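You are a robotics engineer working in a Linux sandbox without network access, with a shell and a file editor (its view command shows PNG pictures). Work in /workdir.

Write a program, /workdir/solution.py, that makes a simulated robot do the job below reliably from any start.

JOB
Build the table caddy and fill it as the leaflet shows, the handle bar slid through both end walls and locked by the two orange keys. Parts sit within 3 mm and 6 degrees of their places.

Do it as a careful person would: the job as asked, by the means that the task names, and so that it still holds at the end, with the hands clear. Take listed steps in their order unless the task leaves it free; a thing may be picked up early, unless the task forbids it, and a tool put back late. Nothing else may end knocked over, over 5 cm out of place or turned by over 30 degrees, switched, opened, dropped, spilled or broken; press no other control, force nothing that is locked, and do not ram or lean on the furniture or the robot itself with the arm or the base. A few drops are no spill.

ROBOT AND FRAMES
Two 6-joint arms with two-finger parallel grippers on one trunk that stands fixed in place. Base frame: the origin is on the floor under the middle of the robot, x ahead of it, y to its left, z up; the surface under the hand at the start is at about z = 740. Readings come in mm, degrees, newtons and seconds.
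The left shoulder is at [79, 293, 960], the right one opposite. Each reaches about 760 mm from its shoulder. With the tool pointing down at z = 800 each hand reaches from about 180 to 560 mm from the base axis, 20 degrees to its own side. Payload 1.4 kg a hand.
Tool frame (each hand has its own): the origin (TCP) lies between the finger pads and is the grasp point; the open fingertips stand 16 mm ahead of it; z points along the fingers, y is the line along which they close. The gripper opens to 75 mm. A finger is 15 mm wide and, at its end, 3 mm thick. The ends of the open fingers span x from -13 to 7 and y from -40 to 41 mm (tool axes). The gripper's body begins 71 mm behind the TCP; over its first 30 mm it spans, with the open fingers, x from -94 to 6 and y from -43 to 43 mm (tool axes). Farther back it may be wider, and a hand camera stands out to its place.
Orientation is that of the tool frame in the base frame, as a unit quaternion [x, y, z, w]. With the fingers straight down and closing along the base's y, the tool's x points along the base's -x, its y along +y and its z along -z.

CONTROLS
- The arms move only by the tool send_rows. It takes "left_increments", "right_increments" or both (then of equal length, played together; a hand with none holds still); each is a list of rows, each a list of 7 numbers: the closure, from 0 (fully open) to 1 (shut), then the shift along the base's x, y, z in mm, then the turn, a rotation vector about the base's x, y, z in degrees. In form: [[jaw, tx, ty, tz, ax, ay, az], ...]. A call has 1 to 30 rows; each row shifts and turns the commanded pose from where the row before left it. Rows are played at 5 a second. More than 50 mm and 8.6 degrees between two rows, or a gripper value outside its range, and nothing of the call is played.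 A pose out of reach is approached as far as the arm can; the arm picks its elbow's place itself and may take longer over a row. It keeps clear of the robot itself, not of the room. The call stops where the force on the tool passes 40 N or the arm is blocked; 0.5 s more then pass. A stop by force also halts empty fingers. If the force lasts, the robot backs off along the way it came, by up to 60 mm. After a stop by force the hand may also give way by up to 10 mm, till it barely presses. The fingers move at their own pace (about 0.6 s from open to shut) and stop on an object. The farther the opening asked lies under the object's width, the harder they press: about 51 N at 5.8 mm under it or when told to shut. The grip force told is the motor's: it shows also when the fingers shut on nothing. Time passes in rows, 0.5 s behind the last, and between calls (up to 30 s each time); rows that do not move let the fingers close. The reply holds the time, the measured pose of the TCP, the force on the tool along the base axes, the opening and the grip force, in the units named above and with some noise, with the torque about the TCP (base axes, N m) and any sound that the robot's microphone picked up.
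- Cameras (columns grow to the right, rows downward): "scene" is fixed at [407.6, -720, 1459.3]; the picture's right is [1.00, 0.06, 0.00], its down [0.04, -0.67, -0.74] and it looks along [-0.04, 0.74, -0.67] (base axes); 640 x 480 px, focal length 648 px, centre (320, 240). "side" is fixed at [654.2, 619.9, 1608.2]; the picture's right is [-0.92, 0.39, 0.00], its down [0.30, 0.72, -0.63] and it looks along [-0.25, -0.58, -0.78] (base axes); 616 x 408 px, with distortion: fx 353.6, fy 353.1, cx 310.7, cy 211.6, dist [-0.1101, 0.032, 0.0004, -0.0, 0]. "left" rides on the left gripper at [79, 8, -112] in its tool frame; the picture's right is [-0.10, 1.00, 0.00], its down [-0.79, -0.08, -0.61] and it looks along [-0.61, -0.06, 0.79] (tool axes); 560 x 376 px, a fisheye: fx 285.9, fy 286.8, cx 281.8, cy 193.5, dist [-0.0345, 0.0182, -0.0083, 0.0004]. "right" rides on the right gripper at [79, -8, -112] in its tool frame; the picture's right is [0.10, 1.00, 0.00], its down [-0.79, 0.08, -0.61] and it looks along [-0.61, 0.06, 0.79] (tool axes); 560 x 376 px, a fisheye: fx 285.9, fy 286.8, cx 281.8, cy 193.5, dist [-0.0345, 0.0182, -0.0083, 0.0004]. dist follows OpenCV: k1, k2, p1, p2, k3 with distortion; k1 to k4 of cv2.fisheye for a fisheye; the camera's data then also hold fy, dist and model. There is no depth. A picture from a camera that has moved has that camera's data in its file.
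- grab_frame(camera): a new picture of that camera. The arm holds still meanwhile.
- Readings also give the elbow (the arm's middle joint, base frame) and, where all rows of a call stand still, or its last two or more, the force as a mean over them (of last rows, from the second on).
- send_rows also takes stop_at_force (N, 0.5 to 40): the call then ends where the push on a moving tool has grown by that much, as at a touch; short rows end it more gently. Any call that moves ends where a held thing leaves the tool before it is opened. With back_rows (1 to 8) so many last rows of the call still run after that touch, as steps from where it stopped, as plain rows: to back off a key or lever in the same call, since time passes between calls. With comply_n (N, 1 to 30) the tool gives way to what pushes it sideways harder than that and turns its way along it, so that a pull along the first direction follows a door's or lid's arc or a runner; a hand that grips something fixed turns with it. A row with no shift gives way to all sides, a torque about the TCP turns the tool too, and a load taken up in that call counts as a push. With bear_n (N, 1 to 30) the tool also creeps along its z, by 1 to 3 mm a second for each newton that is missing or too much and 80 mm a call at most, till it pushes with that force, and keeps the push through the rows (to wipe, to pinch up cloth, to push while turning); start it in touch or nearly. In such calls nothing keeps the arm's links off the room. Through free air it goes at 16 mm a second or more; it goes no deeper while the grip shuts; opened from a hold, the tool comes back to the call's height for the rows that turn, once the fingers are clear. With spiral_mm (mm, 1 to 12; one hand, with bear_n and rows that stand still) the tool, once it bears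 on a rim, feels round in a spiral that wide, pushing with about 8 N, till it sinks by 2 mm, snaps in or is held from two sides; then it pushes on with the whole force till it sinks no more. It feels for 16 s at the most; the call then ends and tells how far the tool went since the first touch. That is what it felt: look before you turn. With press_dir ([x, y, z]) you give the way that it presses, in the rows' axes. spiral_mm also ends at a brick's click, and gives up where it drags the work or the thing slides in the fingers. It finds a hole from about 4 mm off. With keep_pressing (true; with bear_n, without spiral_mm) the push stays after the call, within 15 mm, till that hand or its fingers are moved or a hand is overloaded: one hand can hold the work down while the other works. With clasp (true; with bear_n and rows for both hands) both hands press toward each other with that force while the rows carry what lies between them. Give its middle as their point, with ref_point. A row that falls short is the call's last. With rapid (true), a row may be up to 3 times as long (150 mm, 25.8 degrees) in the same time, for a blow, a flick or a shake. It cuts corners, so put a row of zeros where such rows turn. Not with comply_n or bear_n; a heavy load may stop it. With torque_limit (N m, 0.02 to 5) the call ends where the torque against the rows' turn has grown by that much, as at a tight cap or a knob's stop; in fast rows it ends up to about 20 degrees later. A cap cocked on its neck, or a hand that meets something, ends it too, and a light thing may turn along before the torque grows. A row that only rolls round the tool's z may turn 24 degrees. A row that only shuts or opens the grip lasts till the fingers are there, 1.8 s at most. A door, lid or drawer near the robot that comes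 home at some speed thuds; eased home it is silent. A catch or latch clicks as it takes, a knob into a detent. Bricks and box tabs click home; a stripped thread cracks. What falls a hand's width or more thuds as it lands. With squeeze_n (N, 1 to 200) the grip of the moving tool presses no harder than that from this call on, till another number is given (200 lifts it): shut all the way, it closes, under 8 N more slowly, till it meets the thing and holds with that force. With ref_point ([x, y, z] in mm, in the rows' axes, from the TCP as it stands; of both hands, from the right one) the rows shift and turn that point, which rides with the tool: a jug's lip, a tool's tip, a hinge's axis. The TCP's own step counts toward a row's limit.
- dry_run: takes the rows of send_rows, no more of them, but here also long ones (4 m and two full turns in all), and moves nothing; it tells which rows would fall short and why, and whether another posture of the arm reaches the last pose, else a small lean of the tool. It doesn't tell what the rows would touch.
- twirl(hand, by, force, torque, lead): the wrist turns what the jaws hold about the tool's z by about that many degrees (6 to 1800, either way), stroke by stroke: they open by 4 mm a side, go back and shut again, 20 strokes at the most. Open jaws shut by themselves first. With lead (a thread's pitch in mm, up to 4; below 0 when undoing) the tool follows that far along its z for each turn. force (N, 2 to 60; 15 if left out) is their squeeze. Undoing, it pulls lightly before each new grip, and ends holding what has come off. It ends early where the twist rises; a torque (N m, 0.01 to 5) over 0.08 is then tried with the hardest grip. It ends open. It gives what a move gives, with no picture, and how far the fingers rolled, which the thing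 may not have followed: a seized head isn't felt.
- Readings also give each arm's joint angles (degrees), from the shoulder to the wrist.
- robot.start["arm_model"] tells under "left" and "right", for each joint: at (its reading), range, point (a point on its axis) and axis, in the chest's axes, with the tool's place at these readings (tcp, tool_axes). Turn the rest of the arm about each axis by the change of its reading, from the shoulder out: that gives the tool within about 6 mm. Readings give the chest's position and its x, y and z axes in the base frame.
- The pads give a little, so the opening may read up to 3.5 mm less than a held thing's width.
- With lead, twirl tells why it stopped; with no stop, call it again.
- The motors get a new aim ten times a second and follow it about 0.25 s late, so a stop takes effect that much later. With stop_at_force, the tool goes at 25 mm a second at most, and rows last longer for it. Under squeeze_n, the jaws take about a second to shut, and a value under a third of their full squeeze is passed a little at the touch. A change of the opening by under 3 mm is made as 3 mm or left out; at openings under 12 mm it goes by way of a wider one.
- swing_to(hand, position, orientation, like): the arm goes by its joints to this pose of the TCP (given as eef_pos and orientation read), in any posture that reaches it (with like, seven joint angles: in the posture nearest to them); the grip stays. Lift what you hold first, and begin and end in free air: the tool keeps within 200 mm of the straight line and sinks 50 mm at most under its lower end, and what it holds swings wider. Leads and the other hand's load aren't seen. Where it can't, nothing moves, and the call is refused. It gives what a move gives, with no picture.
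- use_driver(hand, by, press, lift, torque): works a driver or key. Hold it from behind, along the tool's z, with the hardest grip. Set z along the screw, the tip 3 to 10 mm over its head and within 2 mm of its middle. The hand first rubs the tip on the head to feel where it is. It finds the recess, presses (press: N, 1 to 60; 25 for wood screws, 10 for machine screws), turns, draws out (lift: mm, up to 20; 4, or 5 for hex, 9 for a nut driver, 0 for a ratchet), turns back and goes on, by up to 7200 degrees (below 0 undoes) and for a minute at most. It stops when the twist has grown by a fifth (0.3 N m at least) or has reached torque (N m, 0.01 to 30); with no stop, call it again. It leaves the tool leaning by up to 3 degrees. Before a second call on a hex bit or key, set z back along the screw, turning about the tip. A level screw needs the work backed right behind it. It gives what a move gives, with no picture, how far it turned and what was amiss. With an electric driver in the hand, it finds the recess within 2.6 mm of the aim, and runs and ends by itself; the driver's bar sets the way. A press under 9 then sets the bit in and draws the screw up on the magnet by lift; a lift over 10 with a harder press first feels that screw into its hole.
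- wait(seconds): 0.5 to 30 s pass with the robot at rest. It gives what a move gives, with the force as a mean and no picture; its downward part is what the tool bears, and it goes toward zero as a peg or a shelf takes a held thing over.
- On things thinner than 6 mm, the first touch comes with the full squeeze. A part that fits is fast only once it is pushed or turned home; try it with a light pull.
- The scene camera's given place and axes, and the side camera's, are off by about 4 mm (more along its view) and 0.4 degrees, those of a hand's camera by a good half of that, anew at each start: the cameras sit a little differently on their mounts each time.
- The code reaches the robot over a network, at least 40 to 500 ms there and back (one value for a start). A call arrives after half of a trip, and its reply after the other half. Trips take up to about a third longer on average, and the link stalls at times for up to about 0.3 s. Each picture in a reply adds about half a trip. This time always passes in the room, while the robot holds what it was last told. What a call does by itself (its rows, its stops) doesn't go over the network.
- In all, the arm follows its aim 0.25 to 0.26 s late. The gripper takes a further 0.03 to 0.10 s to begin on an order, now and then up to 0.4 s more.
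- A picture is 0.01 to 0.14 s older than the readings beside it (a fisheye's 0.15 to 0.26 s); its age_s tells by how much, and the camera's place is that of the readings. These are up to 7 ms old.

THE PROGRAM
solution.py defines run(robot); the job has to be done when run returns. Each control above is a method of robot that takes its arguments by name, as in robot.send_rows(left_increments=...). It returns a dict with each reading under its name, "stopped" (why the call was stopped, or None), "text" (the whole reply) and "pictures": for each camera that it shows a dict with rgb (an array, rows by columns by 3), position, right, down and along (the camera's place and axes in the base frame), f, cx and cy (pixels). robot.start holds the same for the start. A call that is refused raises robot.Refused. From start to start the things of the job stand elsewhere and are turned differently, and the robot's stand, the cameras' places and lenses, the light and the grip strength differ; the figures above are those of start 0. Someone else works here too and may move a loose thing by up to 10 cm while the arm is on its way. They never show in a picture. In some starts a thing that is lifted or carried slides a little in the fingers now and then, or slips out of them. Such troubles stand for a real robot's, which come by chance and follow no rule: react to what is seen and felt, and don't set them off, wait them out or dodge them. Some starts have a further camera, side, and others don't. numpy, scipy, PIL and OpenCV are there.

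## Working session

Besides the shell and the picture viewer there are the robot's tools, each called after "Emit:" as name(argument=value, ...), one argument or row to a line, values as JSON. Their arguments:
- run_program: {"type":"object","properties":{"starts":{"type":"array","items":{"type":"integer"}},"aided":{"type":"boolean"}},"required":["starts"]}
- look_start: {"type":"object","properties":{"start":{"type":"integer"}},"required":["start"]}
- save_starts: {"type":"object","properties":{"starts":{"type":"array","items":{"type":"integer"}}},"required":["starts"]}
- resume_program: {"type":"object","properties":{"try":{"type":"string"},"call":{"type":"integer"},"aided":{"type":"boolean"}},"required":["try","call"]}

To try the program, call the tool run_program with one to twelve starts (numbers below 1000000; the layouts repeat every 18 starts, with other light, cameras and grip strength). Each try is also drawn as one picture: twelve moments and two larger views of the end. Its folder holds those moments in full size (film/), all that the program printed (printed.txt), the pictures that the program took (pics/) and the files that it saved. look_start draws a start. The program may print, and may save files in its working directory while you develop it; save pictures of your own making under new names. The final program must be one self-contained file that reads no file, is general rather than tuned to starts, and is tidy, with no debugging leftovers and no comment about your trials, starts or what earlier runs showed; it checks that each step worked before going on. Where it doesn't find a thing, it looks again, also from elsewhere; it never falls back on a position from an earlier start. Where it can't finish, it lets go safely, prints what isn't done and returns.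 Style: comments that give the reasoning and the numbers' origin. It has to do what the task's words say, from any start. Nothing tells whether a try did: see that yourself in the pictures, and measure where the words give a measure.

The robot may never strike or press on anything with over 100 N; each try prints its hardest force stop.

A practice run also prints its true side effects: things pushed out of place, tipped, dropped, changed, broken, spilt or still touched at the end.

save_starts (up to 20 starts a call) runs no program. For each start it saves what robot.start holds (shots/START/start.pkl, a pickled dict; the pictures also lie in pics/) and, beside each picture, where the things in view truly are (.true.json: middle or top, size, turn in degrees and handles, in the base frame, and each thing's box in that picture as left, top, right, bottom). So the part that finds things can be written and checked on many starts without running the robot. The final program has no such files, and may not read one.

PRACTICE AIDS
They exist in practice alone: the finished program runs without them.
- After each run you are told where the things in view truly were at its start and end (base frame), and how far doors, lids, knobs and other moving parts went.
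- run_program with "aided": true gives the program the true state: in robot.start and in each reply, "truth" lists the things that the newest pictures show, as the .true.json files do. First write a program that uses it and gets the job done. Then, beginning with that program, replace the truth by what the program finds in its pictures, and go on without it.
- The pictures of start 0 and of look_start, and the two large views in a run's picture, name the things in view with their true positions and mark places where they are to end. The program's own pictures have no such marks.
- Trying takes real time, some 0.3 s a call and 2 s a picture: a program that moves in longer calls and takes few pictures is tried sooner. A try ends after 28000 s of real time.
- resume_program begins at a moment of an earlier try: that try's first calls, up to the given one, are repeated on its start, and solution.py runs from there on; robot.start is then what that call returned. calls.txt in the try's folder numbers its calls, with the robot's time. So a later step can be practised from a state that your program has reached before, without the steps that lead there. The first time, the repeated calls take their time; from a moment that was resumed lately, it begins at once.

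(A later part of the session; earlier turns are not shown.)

```bash
cd /workdir; cat dev/s20_view.py dev/s25_find.py
```

```text
from s10_shapes import *

# ---------------------------------------------------------------- pictures and edges

TABLE = 740.0
# Which blend of red, green and blue falls across an edge: greenness, yellowness, brightness. The first
# two are nil for both the cut edges and the table, so a thin strip of cut edge doesn't mislead them.
SIGNS = np.float32([(-1, 1, 0), (1, 0, -1), (1 / 3, 1 / 3, 1 / 3)])


def soft(value, none, full):
    return np.clip((value - none) / (full - none), 0, 1)


class View:
    """One picture with its lens, and how well each pixel matches each paint."""

    def __init__(self, picture):
        self.told = pose(picture["position"], Rotation.from_matrix(
            np.c_[picture["right"], picture["down"], picture["along"]]).as_matrix())
        self.pose = self.told
        self.focal = np.array([picture["f"], picture.get("fy", picture["f"])], float)
        self.centre = np.array([picture["cx"], picture["cy"]], float)
        self.dist = np.r_[picture.get("dist", []), np.zeros(5)][:5]
        self.fisheye = picture.get("model") == "fisheye"
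        self.raw = np.asarray(picture["rgb"])[..., :3].astype(np.float32)
        self.size = np.array(self.raw.shape[1::-1])
        self.fitted, self.shown = [], {}
        self.judge_colours()

    def pixels(self, points):
        p = (np.asarray(points, float) - self.pose[:3, 3]) @ self.pose[:3, :3]
        k = self.dist
        if self.fisheye:
            radius = np.hypot(p[..., 0], p[..., 1]) + 1e-9
            angle = np.arctan2(radius, p[..., 2])
            a2 = np.minimum(angle, 1.3) ** 2
            flat = p[..., :2] * (angle * (1 + a2 * (k[0] + a2 * (k[1] + a2 * (k[2] + a2 * k[3])))) / radius)[..., None]
        else:
            flat = p[..., :2] / np.maximum(p[..., 2:], 1e-3)
            r2 = np.minimum(np.sum(flat ** 2, -1, keepdims=True), 1.5)
            flat = flat * (1 + r2 * (k[0] + r2 * (k[1] + r2 * k[4])))
        return flat * self.focal + self.centre

    def rays(self, pixels):
        flat = (np.asarray(pixels, float) - self.centre) / self.focal
        seen = np.linalg.norm(flat, axis=-1, keepdims=True) + 1e-9
        a, k = seen, self.dist
        for _ in range(5):
            a2 = a * a
            a = seen / (1 + a2 * (k[0] + a2 * (k[1] + a2 * ((k[2] + a2 * k[3]) if self.fisheye else k[4]))))
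        angle = a if self.fisheye else np.arctan(a)
        return np.concatenate([flat / seen * np.sin(angle), np.cos(angle)], -1) @ self.pose[:3, :3].T

    def inside(self, pixels, margin=4):
        # a fisheye's picture ends in a circle of about 300 px
        return (np.all((pixels > margin) & (pixels < self.size - 1 - margin), -1)
                & (np.linalg.norm(pixels - self.centre, axis=-1) < (290 if self.fisheye else 1e4)))

    def table_colour(self):
        """The brightest and bluest third of what lies where the table should be: wood and floor are yellower."""
        spots = self.pixels(np.stack(np.meshgrid(np.arange(290, 640, 5.0), np.arange(-450, 450, 5.0), TABLE), -1).reshape(-1, 3))
        spots = np.int32(spots[self.inside(spots)])
        colours = (self.raw[spots[:, 1], spots[:, 0]] if len(spots) > 100 else self.raw[::4, ::4].reshape(-1, 3)) + 1
        pale = colours.min(1)
        return np.median(colours[pale >= np.percentile(pale, 70)], 0)

    def judge_colours(self):
        self.image = self.raw / np.float32(self.table_colour())
        red, green, blue = cv2.split(cv2.GaussianBlur(self.image, (0, 0), 0.6) + 0.02)
        self.warm, self.cool, self.bright = warm, cool, bright = np.log(red / green), np.log(blue / green), green
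        neutral = soft(np.abs(warm), 0.25, 0.15) * soft(np.abs(cool), 0.25, 0.15)
        self.match = np.zeros((HIDDEN + 1,) + green.shape, np.float32)
        self.match[GREEN] = soft(warm, -0.1, -0.3)
        self.match[WOOD] = soft(cool, -0.2, -0.35) * soft(warm, -0.05, 0.05) * soft(warm, 0.5, 0.35) * soft(bright, 0.1, 0.18)
        self.match[ORANGE] = soft(cool, -0.3, -0.5) * soft(warm, 0.3, 0.45) * soft(bright, 0.06, 0.12)
        self.match[GREY] = neutral * soft(bright, 0.12, 0.2) * soft(bright, 0.75, 0.6)
        self.match[CUT] = soft(bright, 0.36, 0.24) * soft(warm, -0.2, -0.05)
        self.match[RED] = soft(warm, 0.5, 0.8) * soft(cool, -0.45, -0.3)
        self.match[YELLOW] = soft(cool, -0.6, -0.9) * soft(warm, 0.55, 0.4) * soft(warm, -0.1, 0.0)
        self.match[BLACK] = neutral * soft(bright, 0.55, 0.42)
        self.match[WHITE] = neutral * soft(bright, 0.3, 0.45)

    def prepare_search(self, robot):
        """Mark what the robot's bodies leave in sight, and how clearly each pixel lies on an edge, and of which direction."""
        grid = np.stack(np.meshgrid(*(np.arange(1.5, size, 4) for size in self.size)), -1)
        clear = np.isinf(self.cast(robot, self.rays(grid.reshape(-1, 2)))[0]).reshape(grid.shape[:2]) & self.inside(grid, 1)
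        self.clear = cv2.resize(cv2.erode(np.uint8(clear), np.ones((3, 3))), tuple(self.size.tolist()), interpolation=cv2.INTER_NEAREST)[None]
        smooth = cv2.GaussianBlur(self.image, (0, 0), 1.0)
        dx, dy = (cv2.Sobel(smooth, cv2.CV_32F, *order) / 8 for order in ((1, 0), (0, 1)))
        power = np.mean(dx * dx + dy * dy, 2)
        power += 6 * np.percentile(power[self.clear[0] > 0], 25) + 0.002 ** 2   # an edge has to stand out of the grain
        self.grain = np.array([cv2.GaussianBlur(np.mean(part, 2) / power, (0, 0), 0.8) for part in (dx * dx - dy * dy, 2 * dx * dy)])

    def sees(self, pixels):
        return self.lookup(self.clear, 0, pixels) * self.inside(pixels, 1)

    def edge_evidence(self, points, along):
        """From -1 to 1: whether an edge runs through each point in that direction; and whether the point is in sight."""
        at = self.pixels(points)
        u, v = np.moveaxis(unit(self.pixels(points + along) - at), -1, 0)
        return self.lookup(self.grain, 0, at) * (v * v - u * u) - self.lookup(self.grain, 1, at) * 2 * u * v, self.sees(at)

    def lookup(self, maps, which, pixels):
        cell = np.int32(np.clip(pixels + 0.5, 0, self.size - 1))
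        return maps[which, cell[..., 1], cell[..., 0]]

    def cast(self, bodies, rays):
        """Distance and paint of the nearest body along each ray."""
        far, paint = np.full(len(rays), np.inf), np.zeros(len(rays), int)
        for shape, place in bodies:
            back = inv(place @ shape.axes)
            distance, colour = shape.cast(put(back, self.pose[:3, 3]), rays @ back[:3, :3].T)
            nearer = distance < far
            far[nearer], paint[nearer] = distance[nearer], colour[nearer]
        return far, paint

    def edges(self, bodies, count=None):
        """The edge points of the first `count` bodies that should show: body, place, direction, paint, sign."""
        eye, found = self.pose[:3, 3], [np.zeros((0, 11))]
        for index, (shape, place) in enumerate(bodies[:count]):
            if shape.marks is None:
                continue
            frame, marks = place @ shape.axes, shape.marks
            sight = unit(put(inv(frame), eye) - marks[:, :3])
            face, flank = np.sum(sight * marks[:, 6:9], 1), np.sum(sight * marks[:, 9:12], 1)
            outline = marks[:, 13] < 0
            shown = np.where(outline, face * flank < 0, (face > 0) | (flank > 0))
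            paint = np.where(outline | (face > 0), marks[:, 12], CUT)
            # a step from the edge onto the face that shows
            inward = -np.where((face > 0)[:, None], marks[:, 9:12], marks[:, 6:9])
            found.append(np.c_[np.full(len(marks), index), put(frame, marks[:, :3]), marks[:, 3:6] @ frame[:3, :3].T,
                               inward @ frame[:3, :3].T, paint][shown])
        found = np.vstack(found)
        found = found[self.inside(self.pixels(found[:, 1:4]))]
        points = found[:, 1:4]
        at = self.pixels(points)
        along = self.pixels(points + found[:, 4:7]) - at
        normal = unit(np.c_[along[:, 1], -along[:, 0]])
        normal *= -np.sign(np.sum(normal * (self.pixels(points + 0.1 * found[:, 7:10]) - at), 1))[:, None]
        probes = at + np.array([-0.4, -1.8, 0.6, 1.8])[:, None, None] * normal
        far, paints = (a.reshape(4, -1) for a in self.cast(bodies, self.rays(probes.reshape(-1, 2))))
        paint, distance = found[:, 10].astype(int), np.linalg.norm(points - eye, axis=1)
        clear = ((np.abs(far[0] - distance) < np.where(paint > CUT, 12, 6)) & (paints[0] == paint) & (paints[1] == paint)
                 & (far[2] > distance - 3) & (np.linalg.norm(along, axis=1) > 0.25)
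                 & np.all((paints[2:] != paint) & (paints[2:] != HIDDEN), 0))
        sign = np.select([paint == GREEN, (paint == WOOD) | (paint == ORANGE), paint > CUT], [0, 1, -1], 2)
        sense = np.where((paint == CUT) | ((paint == GREY) & (paints[3] == NOTHING)), -1.0, 1.0)
        clear &= (sign < 2) | ((paints[2] == paints[3]) & (np.isin(paints[3], (NOTHING, CUT)) | ((paints[3] == WOOD) & (paint == CUT))))
        return dict(body=found[clear, 0].astype(int), point=points[clear], at=at[clear], normal=normal[clear],
                    paint=paint[clear], sign=sign[clear], sense=sense[clear])

    def across(self, image, at, normal, steps):
        """Colours along a line across each edge; three lines side by side, against the grain of the picture."""
        line = np.float32(at[:, None] + steps[:, None] * normal[:, None])
        sideways = np.float32(np.c_[normal[:, 1], -normal[:, 0]])[:, None]
        return line, sum(cv2.remap(image, line + side * sideways, None, cv2.INTER_LINEAR, borderMode=cv2.BORDER_REPLICATE)
                         for side in (-0.8, 0, 0.8)) / 3

    def seek(self, edges, reach):
        """Search across each edge, `reach` px either way: the offset found and its trust (0..1)."""
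        at, normal, paint = edges["at"], edges["normal"], edges["paint"][:, None]
        steps = np.arange(-np.ceil(reach) - 2, np.ceil(reach) + 2.1, 0.5)
        line, colour = self.across(self.image, at, normal, steps)
        change = (colour[:, 2:-6] + colour[:, 3:-5] - colour[:, 5:-3] - colour[:, 6:-2]) / 2
        fall = np.where(edges["sign"][:, None] < 0, np.linalg.norm(change, axis=2) / 1.7,   # any change at a bottle's outline
                        np.sum(change * (SIGNS[edges["sign"]] * edges["sense"][:, None])[:, None], 2))
        match = self.lookup(self.match, paint, line)
        inner = np.maximum(match[:, 1:-7], match[:, :-8])
        outer = np.minimum(match[:, 7:-1], match[:, 8:]) * (paint != WHITE)
        trust = inner * (1 - 0.8 * outer) * soft(fall, 0.008, 0.04)
        trust[:, 1:-1] *= (fall[:, 1:-1] >= fall[:, :-2]) & (fall[:, 1:-1] > fall[:, 2:])
        trust[:, [0, -1]] = 0
        steps = steps[4:-4]
        best = np.clip(np.argmax(trust * np.sqrt(np.abs(fall)) * np.exp(-(steps / reach) ** 2), 1), 1, len(steps) - 2)
        rows = np.arange(len(at))
        before, peak, after = fall[rows, best - 1], fall[rows, best], fall[rows, best + 1]
        offset = steps[best] + 0.25 * np.clip((after - before) / np.maximum(2 * peak - before - after, 1e-6), -1, 1)
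        offset += self.halfway(at + offset[:, None] * normal, normal, np.isin(edges["sign"], (0, 1))) * (paint[:, 0] != WHITE)
        return offset, trust[rows, best] * self.inside(at + offset[:, None] * normal, 2)

    def halfway(self, at, normal, coloured):
        """Where the light is half the inner colour: a lens blurs linear light, which makes bright things look larger."""
        light = self.across(self.image ** 2, at, normal, np.arange(-2.5, 2.6, 0.5))[1]
        inner, outer = light[:, :2].mean(1), light[:, -2:].mean(1)
        share = np.sum(inner * outer, 1) / (np.sum(outer ** 2, 1) + 0.1 * np.sum(inner ** 2, 1) + 1e-9)
        key = inner - np.where(coloured, share, 1)[:, None] * outer
        part = np.sum((light[:, 2:-2] - outer[:, None]) * key[:, None], 2) / (np.sum((inner - outer) * key, 1)[:, None] + 1e-9)
        return np.clip((np.clip(part, 0, 1).sum(1) - 3.5) * 0.5, -0.8, 0.8)

    def slopes(self, points):
        """How far each point moves in the picture (px) for a twist of its body: points x 2 x 6."""
        at = self.pixels(points)
        push = np.stack([self.pixels(points + 0.1 * axis) - at for axis in (X, Y, Z)], 2) / 0.1
        return np.concatenate([push, np.cross(points[:, None], push)], 2)

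    def hunt(self, edges, moves, spread, rng):
        """Random search, narrowing step by step, for where most edges have their paint inside and not outside.

        moves: the points' shifts in the picture (points x 2 x causes) for one sigma of each cause; spread: their size in px."""
        pick = np.unique(np.int32(np.linspace(0, len(moves) - 1, 140)))
        at, out, paint = np.float32(edges["at"][pick]), np.float32(edges["normal"][pick]), edges["paint"][pick]
        moves = np.float32(moves[pick].reshape(-1, moves.shape[2]).T)
        # the steps shrink most along the causes that move the picture most
        power, ways = np.linalg.eigh(moves @ moves.T / len(pick))
        size = np.sqrt(np.maximum(power, 1e-9))
        tries, width = 1.3 * rng.standard_normal((int(np.clip(150 * spread, 400, 3000)), len(moves))), spread
        while True:
            spots = at + (np.float32(tries) @ moves).reshape(len(tries), -1, 2)
            score = -0.004 * np.sum(tries ** 2, 1)
            for probe in (1.5, np.clip(width / 3, 2.5, 7)):
                score += np.mean(self.lookup(self.match, paint, spots - probe * out)
                                 * (1 - self.lookup(self.match, paint, spots + probe * out)), 1) / 2
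            best = tries[np.argsort(-score)[:20]]
            if width < 1.5:
                return best[0]
            width /= 1.8
            steps = rng.standard_normal((500, len(moves))) * np.minimum(0.45 * width / size, 0.5) @ ways.T
            tries = np.vstack([best, best[np.int32(20 * rng.random(500) ** 2)] + steps])
from s20_view import *
from scipy import fft

# ---------------------------------------------------------------- searching the table

CELL = 3.5
AREA = np.stack(np.meshgrid(np.arange(170, 780, CELL), np.arange(-480, 660, CELL), indexing="ij"), -1)   # all that the arms reach


def peaks(score, count, apart):
    """Indices of the highest cells that lie at least `apart` cells from each other."""
    score, found = score.copy(), []
    for _ in range(count):
        i, j = np.unravel_index(np.argmax(score), score.shape)
        found.append((i, j))
        score[max(i - apart, 0):i + apart + 1, max(j - apart, 0):j + apart + 1] = -np.inf
    return found


def stencil(bodies):
    """Weighted points (x, y, z, paint, weight) for a stand and the sheets in it: each has its paint on it and not around it."""
    points, floor = [], put(bodies[0][1], (0, 0, bodies[0][0].high))[2]
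    for shape, place in bodies:
        upright = shape.axes[2, 2] == 0
        inner = np.pad(shape.mask[::16, ::16], 6)   # cells of 2 mm
        weights = inner / inner.sum()
        band = cv2.dilate(inner, cv2.getStructuringElement(cv2.MORPH_ELLIPSE, (11, 11))) - inner
        weights -= (0.3 if upright else 0.8) * band / band.sum()   # behind an upright sheet there may well be another
        rows, columns = np.nonzero(weights)
        spots = put(place @ shape.axes, np.c_[shape.box[0, :2] + 2 * (np.c_[columns, rows] - 6), np.full(len(rows), 0 if upright else shape.high)])
        shown = spots[:, 2] > floor - 0.1
        if upright:
            spots[:, 2] = floor + 7 + 14 * ((spots[:, 2] - floor) // 14)   # in layers
        points.append(np.c_[spots, np.full(len(spots), shape.paint), weights[rows, columns] / weights[inner > 0][shown[inner[rows, columns] > 0]].sum()][shown])
    return np.vstack(points) / (1, 1, 1, 1, len(bodies))


def stencil_guesses(views, bodies, allowed):
    """Where on the table each picture best matches these bodies: (score, view, pose), best first."""
    points = stencil(bodies)
    layers, layer = np.unique(points[:, 2:4], axis=0, return_inverse=True)
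    size, yaws = (210, 360), np.arange(-180, 180, 7.5)   # AREA with a margin, so that nothing wraps round
    evidence = fft.rfft2(np.float32([[view.sees(at) * (view.lookup(view.match, int(paint), at) - 0.3) for height, paint in layers
                                      for at in [view.pixels(np.dstack([AREA, np.full(allowed.shape, height)]))]] for view in views]), size)
    best, which = np.zeros((2, len(views)) + allowed.shape)
    for yaw in yaws:
        kernel = np.zeros((len(layers),) + size, np.float32)
        np.add.at(kernel, (layer, *np.int32(np.round(-points[:, :3] @ rot(Z, yaw)[:2].T / CELL)).T), points[:, 4])
        score = fft.irfft2(np.einsum("vlij,lij->vij", evidence, fft.rfft2(kernel)), size)[:, :allowed.shape[0], :allowed.shape[1]] * allowed
        which[score > best] = yaw
        best = np.maximum(best, score)
    return sorted([(scores[cell], view, level(*AREA[cell], 0, turns[cell])) for view, scores, turns in zip(views, best, which)
                   for cell in peaks(scores, 3, 10) if scores[cell] > 0.15], key=lambda guess: -guess[0])


def bottle_scores(views, shape, spots, hiding):
    """How much each spot looks like this bottle's place: edges along its outline and its paint within, over all views."""
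    (radius, low), (_, high) = shape.profiles[0][1:3]
    cap = shape.profiles[1][1]
    # (radius, height, angle from the side that faces the camera, whether the edge runs upright)
    marks = np.array([(radius, z, side * 90, 1) for z in np.linspace(10, high - 4, 6) for side in (1, -1)]
                     + [(radius, low, angle, 0) for angle in (-60, -35, -12, 12, 35, 60)]
                     + [(*cap, angle, 0) for angle in (-160, -125, -50, 0, 50, 125, 160)]
                     + [(*shape.profiles[1][0], angle, 0) for angle in (-45, 0, 45)])
    feet = np.c_[spots, np.full(len(spots), TABLE)]
    total, weight = np.zeros((2, len(spots)))
    for view in views:
        toward = view.pose[:3, 3] - feet
        angle = np.arctan2(toward[:, 1:2], toward[:, :1]) + np.radians(marks[:, 2])
        outward = np.stack([np.cos(angle), np.sin(angle), 0 * angle], -1)
        edge, seen = view.edge_evidence(feet[:, None] + marks[:, :1] * outward + marks[:, 1:2] * Z,
                                        np.where(marks[:, 3:] > 0, Z, np.cross(Z, outward)))
        core = feet[:, None] + np.array([(0, 0, 14), (0, 0, 55), (0, 0, cap[1] - 3), (11, 0, 35), (-11, 0, 35), (0, 11, 35), (0, -11, 35)])
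        at = view.pixels(core)
        paint = np.sum(view.lookup(view.match, shape.paint, at) * view.sees(at), 1) / np.maximum(view.sees(at).sum(1), 1)
        share = seen.mean(1) * np.minimum(1, 1.5 * view.focal[0] / np.linalg.norm(toward, axis=1))
        share *= view.cast(hiding, unit(40 * Z - toward))[0] > np.linalg.norm(toward, axis=1)
        total += share * paint ** 2 * (np.sum(edge * seen, 1) / np.maximum(seen.sum(1), 1) + 0.25 * (shape.paint != WHITE))
        weight += share
    return total / (weight + 0.5)


def bottle_guesses(views, shape, allowed, hiding, count):
    middles = np.dstack([AREA, np.full(allowed.shape, TABLE + 45)])
    painted = [view.lookup(view.match, shape.paint, at) * view.sees(at) for view in views for at in [view.pixels(middles)]]
    worth, scores = allowed & (np.max(painted, 0) > 0.4), np.zeros(allowed.shape)
    scores[worth] = bottle_scores(views, shape, AREA[worth], hiding)
    return [(scores[cell], level(*AREA[cell], TABLE)) for cell in peaks(scores, count, 9)]


def table_front(views, before):
    """The x of the table's near edge: the line along y, at the table's height, on which all views show an edge."""
    xs = np.arange(130, before, 1.5)
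    points = np.stack(np.meshgrid(xs, np.arange(-250, 400, 6.0), TABLE, indexing="ij"), -1)[:, :, 0]
    found = [view.edge_evidence(points, Y) for view in views]
    score = sum(np.sum(edge * seen, 1) for edge, seen in found) / (sum(seen.sum(1) for _, seen in found) + 40)
    return xs[np.argmax(score)], score.max()
```

```bash
cd /workdir; cat dev/s40_belief.py dev/s50_hand.py
```

```text
from s30_chain import *

# ---------------------------------------------------------------- what is believed about the scene

EXACT = np.zeros(6)
SEEN = 0.3   # a thing counts as seen if this share of its edges is found


def flat(mm, degrees):
    """Doubt about something that stands on a level surface."""
    return np.array([mm, mm, 0, 0, 0, degrees], float)


def free(mm, degrees):
    return np.array([mm] * 3 + [degrees] * 3, float)


class Frame:
    """A pose relative to a parent frame (or to the room), with six uncertain numbers of its own."""

    def __init__(self, belief, name="", shape=None):
        self.belief, self.name, self.shape = belief, name, shape
        self.slot = belief.extend(np.zeros(6), EXACT)
        self.parent, self.anchor = None, None

    def attach(self, parent, local, doubt):
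        self.parent, self.anchor = parent, local
        self.belief.renew(self.slot, 0, doubt)
        return self

    def spot(self, place, doubt, camera, height):
        """Put the frame where a camera sees it stand: if that camera is off, so is the frame, along the rays that meet `height`."""
        belief, slopes, point = self.belief, camera.slopes(), np.r_[place[:2, 3], height]
        self.attach(None, place, doubt)
        ray, moves = point - camera.pose()[:3, 3], slopes[:3] + np.cross(slopes[3:].T, point).T
        follows = np.zeros((6, len(belief.x)))
        follows[:2], follows[5] = (place[:3, :3].T @ (moves - np.outer(ray / ray[2], moves[2])))[:2], np.degrees(slopes[5]) * (doubt[5] > 0)
        belief.cov[self.slot] += follows @ belief.cov
        belief.cov[:, self.slot] += belief.cov @ follows.T

    def loosen(self, doubt, about=None):
        """Add doubt, along the frame's own axes or those of another pose."""
        spread = np.diag(doubt) if about is None else np.linalg.solve(twists(self.pose()), twists(about)) * doubt
        self.belief.cov[self.slot, self.slot] += spread @ spread.T

    def known(self):
        return self.anchor is not None and (self.parent is None or self.parent.known())

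    def local(self):
        return self.anchor @ nudge(self.belief.x[self.slot])

    def pose(self):
        return self.local() if self.parent is None else self.parent.pose() @ self.local()

    def slopes(self):
        """The frame's twist for each number of the belief."""
        slopes = np.zeros((6, len(self.belief.x))) if self.parent is None else self.parent.slopes()
        slopes[:, self.slot] += twists(self.pose())
        return slopes

    def doubt(self, other=None):
        """Sigmas of the pose along its own axes, relative to another frame."""
        slopes = np.linalg.solve(twists(self.pose()), self.slopes() - (0 if other is None else other.slopes()))
        return np.sqrt(np.maximum(np.diag(slopes @ self.belief.cov @ slopes.T), 0))


class Belief:
    """A Kalman filter over the arms' errors, the cameras' mounts and the poses of all things."""

    def __init__(self):
        self.x, self.cov = np.zeros(0), np.zeros((0, 0))
        self.rng = np.random.default_rng(0)

    def extend(self, mean, doubt):
        slot = slice(len(self.x), len(self.x) + len(mean))
        self.x, self.cov = np.r_[self.x, mean], np.pad(self.cov, (0, len(mean)))
        self.renew(slot, mean, doubt)
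        return slot

    def renew(self, slot, mean, doubt):
        self.x[slot], self.cov[slot], self.cov[:, slot] = mean, 0, 0
        self.cov[slot, slot] = np.diag(np.square(doubt))

    def relate(self, things, camera):
        """Each thing's motion against the camera, along its own axes, for each number of the belief."""
        seen_from = camera.slopes()
        return np.vstack([np.linalg.solve(twists(thing.pose()), thing.slopes() - seen_from) for thing in things])

    def outline(self, view, camera, things, others):
        """The things' edge points, with how they move in the picture when each thing moves along its axes."""
        view.pose = camera.pose()
        places = [thing.pose() for thing in things]
        edges = view.edges([(thing.shape, place) for thing, place in zip(things, places)] + others(things), len(things))
        slopes, moves = view.slopes(edges["point"]), np.zeros((len(edges["at"]), 2, 6 * len(things)))
        for i, place in enumerate(places):
            rows = edges["body"] == i
            moves[rows, :, 6 * i:6 * i + 6] = slopes[rows] @ twists(place)
        return edges, moves

    def fit(self, view, camera, things, others):
        """Update from one picture, the best known things first. Gives each visible thing's share of edges found.

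        others(things) lists all other bodies that may hide something."""
        support = {}
        while True:
            things = [thing for thing in things if thing not in support]
            if not things:
                return support
            edges, moves = self.outline(view, camera, things, others)
            visible = [i for i in range(len(things)) if np.sum(edges["body"] == i) >= 8]
            if not visible:
                return support
            relation = self.relate(things, camera)
            cov = relation @ self.cov @ relation.T

            def spreads(cov):
                blur = np.sqrt(np.maximum(np.sum(moves @ cov * moves, (1, 2)), 0))
                return {i: np.mean(blur[edges["body"] == i]) for i in visible}

            spread = spreads(cov)
            leader = min(visible, key=lambda i: (spread[i] + 1) / np.sum(edges["body"] == i) ** 0.25)
            own = slice(6 * leader, 6 * leader + 6)
            left = spreads(cov - cov[:, own] @ np.linalg.solve(cov[own, own] + 1e-6 * np.eye(6), cov[own]))
            batch = [things[i] for i in visible if left[i] < 2.0]   # all that is fixed once the leader is
            support.update(self.settle(view, camera, batch, others))

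    def settle(self, view, camera, things, others):
        """Fit things that move together. If the picture doesn't bear the fit out, the belief stays as it was."""
        start, count = self.x.copy(), 6 * len(things)
        edges, moves = self.outline(view, camera, things, others)
        relation = self.relate(things, camera)
        cov = relation @ self.cov @ relation.T
        spread = np.mean(np.sqrt(np.maximum(np.sum(moves @ cov * moves, (1, 2)), 0)))
        if spread > 2 and np.any(edges["paint"] != WHITE):
            power, ways = np.linalg.eigh(cov)
            keep = power > 1e-3
            causes = view.hunt(edges, moves @ (ways[:, keep] * np.sqrt(power[keep])), spread, self.rng)
            self.x = start + self.cov @ relation.T @ (ways[:, keep] / np.sqrt(power[keep])) @ causes
        for reach in (6, 3.5, 2.2, 2) if spread > 1 else (3.5, 2):
            edges, moves = self.outline(view, camera, things, others)
            if len(moves) == 0:
                self.x = start
                view.shown.update(dict.fromkeys(things, 0))
                return dict.fromkeys(things, 0.0)
            offset, trust = view.seek(edges, reach)
            # Besides the poses, each kind of edge may look a little fat or thin, and each shape is a little off its drawing.
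            slopes = np.c_[np.sum(moves * edges["normal"][:, :, None], 1), edges["sign"][:, None] == np.arange(-1, 3)]
            relation = np.vstack([self.relate(things, camera), np.zeros((4, len(start)))])
            cov = relation @ self.cov @ relation.T + np.diag(np.r_[np.tile(free(0.06, 0.05), len(things)), [0.4, 0.2, 0.2, 0.2]] ** 2)
            prior, step = np.linalg.inv(cov), np.zeros(count + 4)
            moved = relation @ (self.x - start)
            for width in (0.45 * reach, 0.3 * reach, 0.25 * reach, 0.25 * reach):
                weight = trust / (1 + ((offset - slopes @ step) / width) ** 2) / 0.55 ** 2
                after = np.linalg.inv(slopes.T @ (slopes * weight[:, None]) + prior)
                step = after @ (slopes.T @ (weight * offset) - prior @ moved)
            gain = self.cov @ relation.T @ prior
            self.x = start + gain @ (moved + step)
        found = (trust > 0.3) & (np.abs(offset - slopes @ step) < 0.8)
        view.shown.update({thing: max(np.sum(edges["body"] == i), 8) for i, thing in enumerate(things)})
        support = {thing: np.sum(found[edges["body"] == i]) / view.shown[thing] for i, thing in enumerate(things)}
        view.fitted.append(dict(edges, found=found, trust=trust, miss=offset - slopes @ step))
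        missing = [thing for thing in things if support[thing] < SEEN]
        if missing:
            self.x = start
            rest = [thing for thing in things if thing not in missing]
            support.update(self.settle(view, camera, rest, others) if rest else {})
        else:
            self.cov = self.cov - gain @ (cov - after) @ gain.T
            self.cov = (self.cov + self.cov.T) / 2
        view.pose = camera.pose()
        return support


class Linkage:
    """Where an arm's tool truly is: the readings' angles are off by a few degrees, and the wrist sags."""

    def __init__(self, belief, chain):
        self.belief, self.chain, self.q, self.memo = belief, chain, None, None
        self.root = Frame(belief).attach(None, pose(chain.root), free(12, 0.7))
        self.offsets = belief.extend(np.zeros(6), np.full(6, 2.8))
        self.sag = belief.extend([0, 0.06, 0, 1, 1, 0], [0, 0.15, 0.4, 0.5, 0.5, 0])   # degrees per N m
        self.play = belief.extend(np.zeros(6), EXACT)

    def known(self):
        return True

    def read(self, q):
        """Take new readings. The gears' play is open again in each joint that moved, and the rest drifts a little."""
        moved = np.full(6, 90.0) if self.q is None else np.abs(q - self.q)
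        self.q, self.memo, belief, keep = q, None, self.belief, np.exp(-moved / 0.5)
        belief.x[self.play] *= keep
        belief.cov[self.play] *= keep[:, None]
        belief.cov[:, self.play] *= keep
        belief.cov[self.play, self.play] += np.diag((1 - keep ** 2) * np.array([0.1, 0.06, 0.08, 0.1, 0.15, 0.15]) ** 2)
        belief.cov[self.offsets, self.offsets] += np.eye(6) * 0.01 ** 2 * moved.max() / 10

    def errors(self, q):
        x = self.belief.x
        return x[self.offsets] + x[self.sag] * self.chain.loads(q) + x[self.play]

    def footing(self):
        return self.root.pose() @ pose(-self.chain.root)

    def place(self, q):
        """As Chain.place, but as things truly are at these readings."""
        footing = self.footing()
        tool, points, axes = self.chain.place(q + self.errors(q))
        return footing @ tool, put(footing, points), axes @ footing[:3, :3].T

    def pose(self):
        if self.memo is None or not np.array_equal(self.memo[0], self.belief.x):
            self.memo = self.belief.x.copy(), self.place(self.q)[0]
        return self.memo[1]

    def solve(self, tool):
        """The readings at which the tool truly stands at these poses."""
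        true = self.chain.solve(inv(self.footing()) @ tool)
        return true - self.errors(true - self.belief.x[self.offsets])

    def slopes(self):
        footing, slopes = self.footing(), self.root.slopes()
        joints = twists(footing) @ np.diag([1, 1, 1, *np.degrees([1, 1, 1])]) @ self.chain.twists(self.q + self.errors(self.q))
        slopes[:, self.offsets], slopes[:, self.play], slopes[:, self.sag] = joints, joints, joints * self.chain.loads(self.q)
        return slopes
from s40_belief import *

# ---------------------------------------------------------------- moving an arm

WIDE = 75.0   # the gripper's full opening
# Friction holds each joint still until its aim is about this many degrees ahead.
STICTION = np.array([0.06, 0.27, 0.12, 0.45, 0.45, 0.52])


class Trouble(Exception):
    """A step can't go on as planned."""


class Hand:
    """One arm with its gripper and camera. Poses are true ones; q are angles as the robot reads them."""

    def __init__(self, robot, belief, side):
        start = robot.start
        self.robot, self.side = robot, side
        self.chain = Chain(start["arm_model"][side], start["chest position"])
        self.arm, self.tool = Linkage(belief, self.chain), Frame(belief)
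        self.aim, self.closure, self.load, self.stiction = read_pose(start, side), 0.0, None, STICTION
        self.lens = View(start["pictures"][side])
        self.camera = Frame(belief).attach(self.tool, inv(self.aim) @ self.lens.told, free(2.5, 0.3))
        self.tips = [Frame(belief, "fingertip", fingertip(sign)) for sign in (1, -1)]
        self.read(start)

    def read(self, reply):
        self.q = self.chain.read(read_pose(reply, self.side), reply[self.side + "_joint angles"])
        self.opening, self.force = reply[self.side + "_gripper_width"], np.linalg.norm(reply[self.side + "_contact_force"])
        self.arm.read(self.q)
        self.tool.attach(self.arm, np.eye(4), free(0.12, 0.06))   # the readings' noise

    def pose(self):
        return self.tool.pose()

    def solve(self, tools):
        return self.arm.solve(np.asarray(tools) @ inv(self.tool.local()))

    def holds(self, part):
        """The pads give, so the opening reads up to 3.5 mm less than the part's width."""
        return -4.5 < self.opening - part.width < 1.5

    def balls(self, q, extra):
        """Centres and radii of balls that cover the arm: `extra` (in tool axes) first, then eleven for the links."""
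        tool, joint, axis = self.arm.place(np.atleast_2d(q))
        fixed = np.einsum("nij,bj->nbi", tool[:, :3, :3], extra[:, :3]) + tool[:, None, :3, 3]
        upper, fore = joint[:, 2] - joint[:, 1], joint[:, 3] - joint[:, 2]
        back = unit(np.cross(fore, axis[:, 2]))   # the forearm's housing lies to this side of its axis
        links = [(joint[:, 4], 42), (joint[:, 4] - 52 * axis[:, 4], 44), (joint[:, 3], 44)]
        links += [(joint[:, 2] + share * fore + 50 * (1 - share) * back, 42) for share in (0.75, 0.5, 0.25)]
        links += [(joint[:, 2] + 20 * back, 66)] + [(joint[:, 1] + share * upper, 40) for share in (0.75, 0.5, 0.25, 0)]
        return np.concatenate([fixed, np.stack([at for at, _ in links], 1)], 1), np.r_[extra[:, 3], [r for _, r in links]]

    def send(self, aims, **options):
        """Play commanded poses, one a row. True if all of them ran."""
        for first in range(0, len(aims), 30):
            rows, aim = [], self.aim
            for goal in aims[first:first + 30]:   # the robot rounds each row to a tenth, so the rest goes into the next one
                shift, spin = np.round(gap(aim, goal), 1)
                aim = pose(aim[:3, 3] + shift, turn(np.radians(spin)) @ aim[:3, :3])
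                rows.append([round(self.closure, 2), *shift.tolist(), *spin.tolist()])
            reply = self.robot.send_rows(**{self.side + "_increments": rows}, **options)
            self.read(reply)
            ran = not reply["stopped"] and not any("out of reach" in key for key in reply)
            self.aim = aim if ran else read_pose(reply, self.side)   # the robot goes on from where it got to
            if self.load is not None and not self.holds(self.load):
                raise Trouble(f"the {self.load.name} slipped out of the fingers")
            if not ran:
                return False
        return True

    def follow(self, path, rest=1, pressed=False, **options):
        """Go through these angles, one set a row, each joint's aim leading by its friction."""
        way, aims = np.clip((self.chain.solve(self.aim) - self.q) / self.stiction, -1, 1), []
        for before, q in zip([self.q] + list(path), path):
            way = np.clip(way + (q - before) / 0.12, -1, 1)
            aims.append(q + way * self.stiction)
        poses = [self.aim]
        for aim in self.chain.place(np.array(aims + aims[-1:] * rest))[0]:   # no row may be longer than 50 mm or 8.6 degrees
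            last, (shift, spin) = poses[-1], gap(poses[-1], aim)
            count = int(max(np.linalg.norm(shift) / 48, np.linalg.norm(spin) / 8.3)) + 1
            poses += [blend(last, aim, (i + 1) / count) for i in range(count)]
        ran = self.send(poses[1:], **options)
        self.trail(way, path[-1], pressed, ran)
        if ran and not pressed and self.force < 8:
            self.learn(way, path[-1])
        return ran

    def learn(self, way, goal):
        """A miss in free air is a millimetre of chance, and for the rest friction or a commanded pose that isn't where it was thought.

        The robot moves that pose without a word when it has to keep clear of itself, so a large miss counts nearly in full."""
        shift, spin = gap(*self.chain.place(np.array([self.q, goal]))[0])
        large = soft(np.linalg.norm(shift), 2.5, 5)
        self.aim = pose(self.aim[:3, 3] - (0.12 + 0.55 * large) * np.clip(shift, -5, 5), turn(np.radians(-0.12 * spin)) @ self.aim[:3, :3])
        self.stiction = np.clip(self.stiction + 0.05 * (1 - large) * way * np.clip(goal - self.q, -0.5, 0.5), 0.03, 3 * STICTION)

    def trace(self, tools, **options):
        path = self.solve(tools)
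        if np.any(self.chain.margin(path) < [0, 0, -5, 0, 0, 0]):
            raise Trouble(f"the {self.side} hand can't reach")
        return self.follow(path, **options)

    def glide(self, goal, pace=8.0, **options):
        """A straight line at `pace` mm a row, slower at its end."""
        now = self.pose()
        shift, spin = gap(now, goal)
        count = int(max(np.linalg.norm(shift) / pace, np.linalg.norm(spin) / (pace / 3)) * 1.3) + 1
        shares = np.sin(np.pi / 2 * np.arange(1, count + 1) / count)
        return self.trace([blend(now, goal, share) for share in shares], **options)

    def arrive(self, goal, within=1.0, pace=8.0):
        """Go straight to a pose in free air and correct what friction left over."""
        for attempt in range(3):
            shift, spin = gap(self.pose(), goal)
            if np.linalg.norm(shift) < within and np.linalg.norm(spin) < 0.5 * within:
                return
            # after a correction friction never leaves so much
            if (attempt > 1 and np.linalg.norm(shift) > 4) or not self.glide(goal, pace):
                raise Trouble(f"the {self.side} hand ran into something")

    def travel(self, corners):
        """Follow straight lines in joint space, slowing down at each corner."""
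        path = []
        for a, b in zip([self.q] + corners, corners):
            tools = self.chain.place(np.linspace(a, b, 9))[0]
            steps = np.array([[np.linalg.norm(part) for part in gap(p, n)] for p, n in zip(tools, tools[1:])])
            rows = max(8 * np.max(steps / (32, 7)), np.abs(b - a).max() / 7)   # 160 mm and 35 degrees a second
            speed = np.minimum(1, (np.minimum(np.arange(int(rows) + 3), np.arange(int(rows) + 3)[::-1]) + 1) / 3)
            path += list(a + (b - a) * (np.cumsum(speed) / speed.sum())[:, None])
        if not self.follow(path):
            raise Trouble(f"the {self.side} hand was stopped on its way")

    def relax(self):
        """Stop pushing: aim at where the arm is."""
        self.send([self.chain.place(self.q)[0]] * 2)

    def open(self, width):
        self.closure = 1 - width / WIDE
        self.send([self.aim] * 2)

    def shut(self, force=200):
        self.closure = 1.0
        self.send([self.aim] * 4, squeeze_n=force)
```

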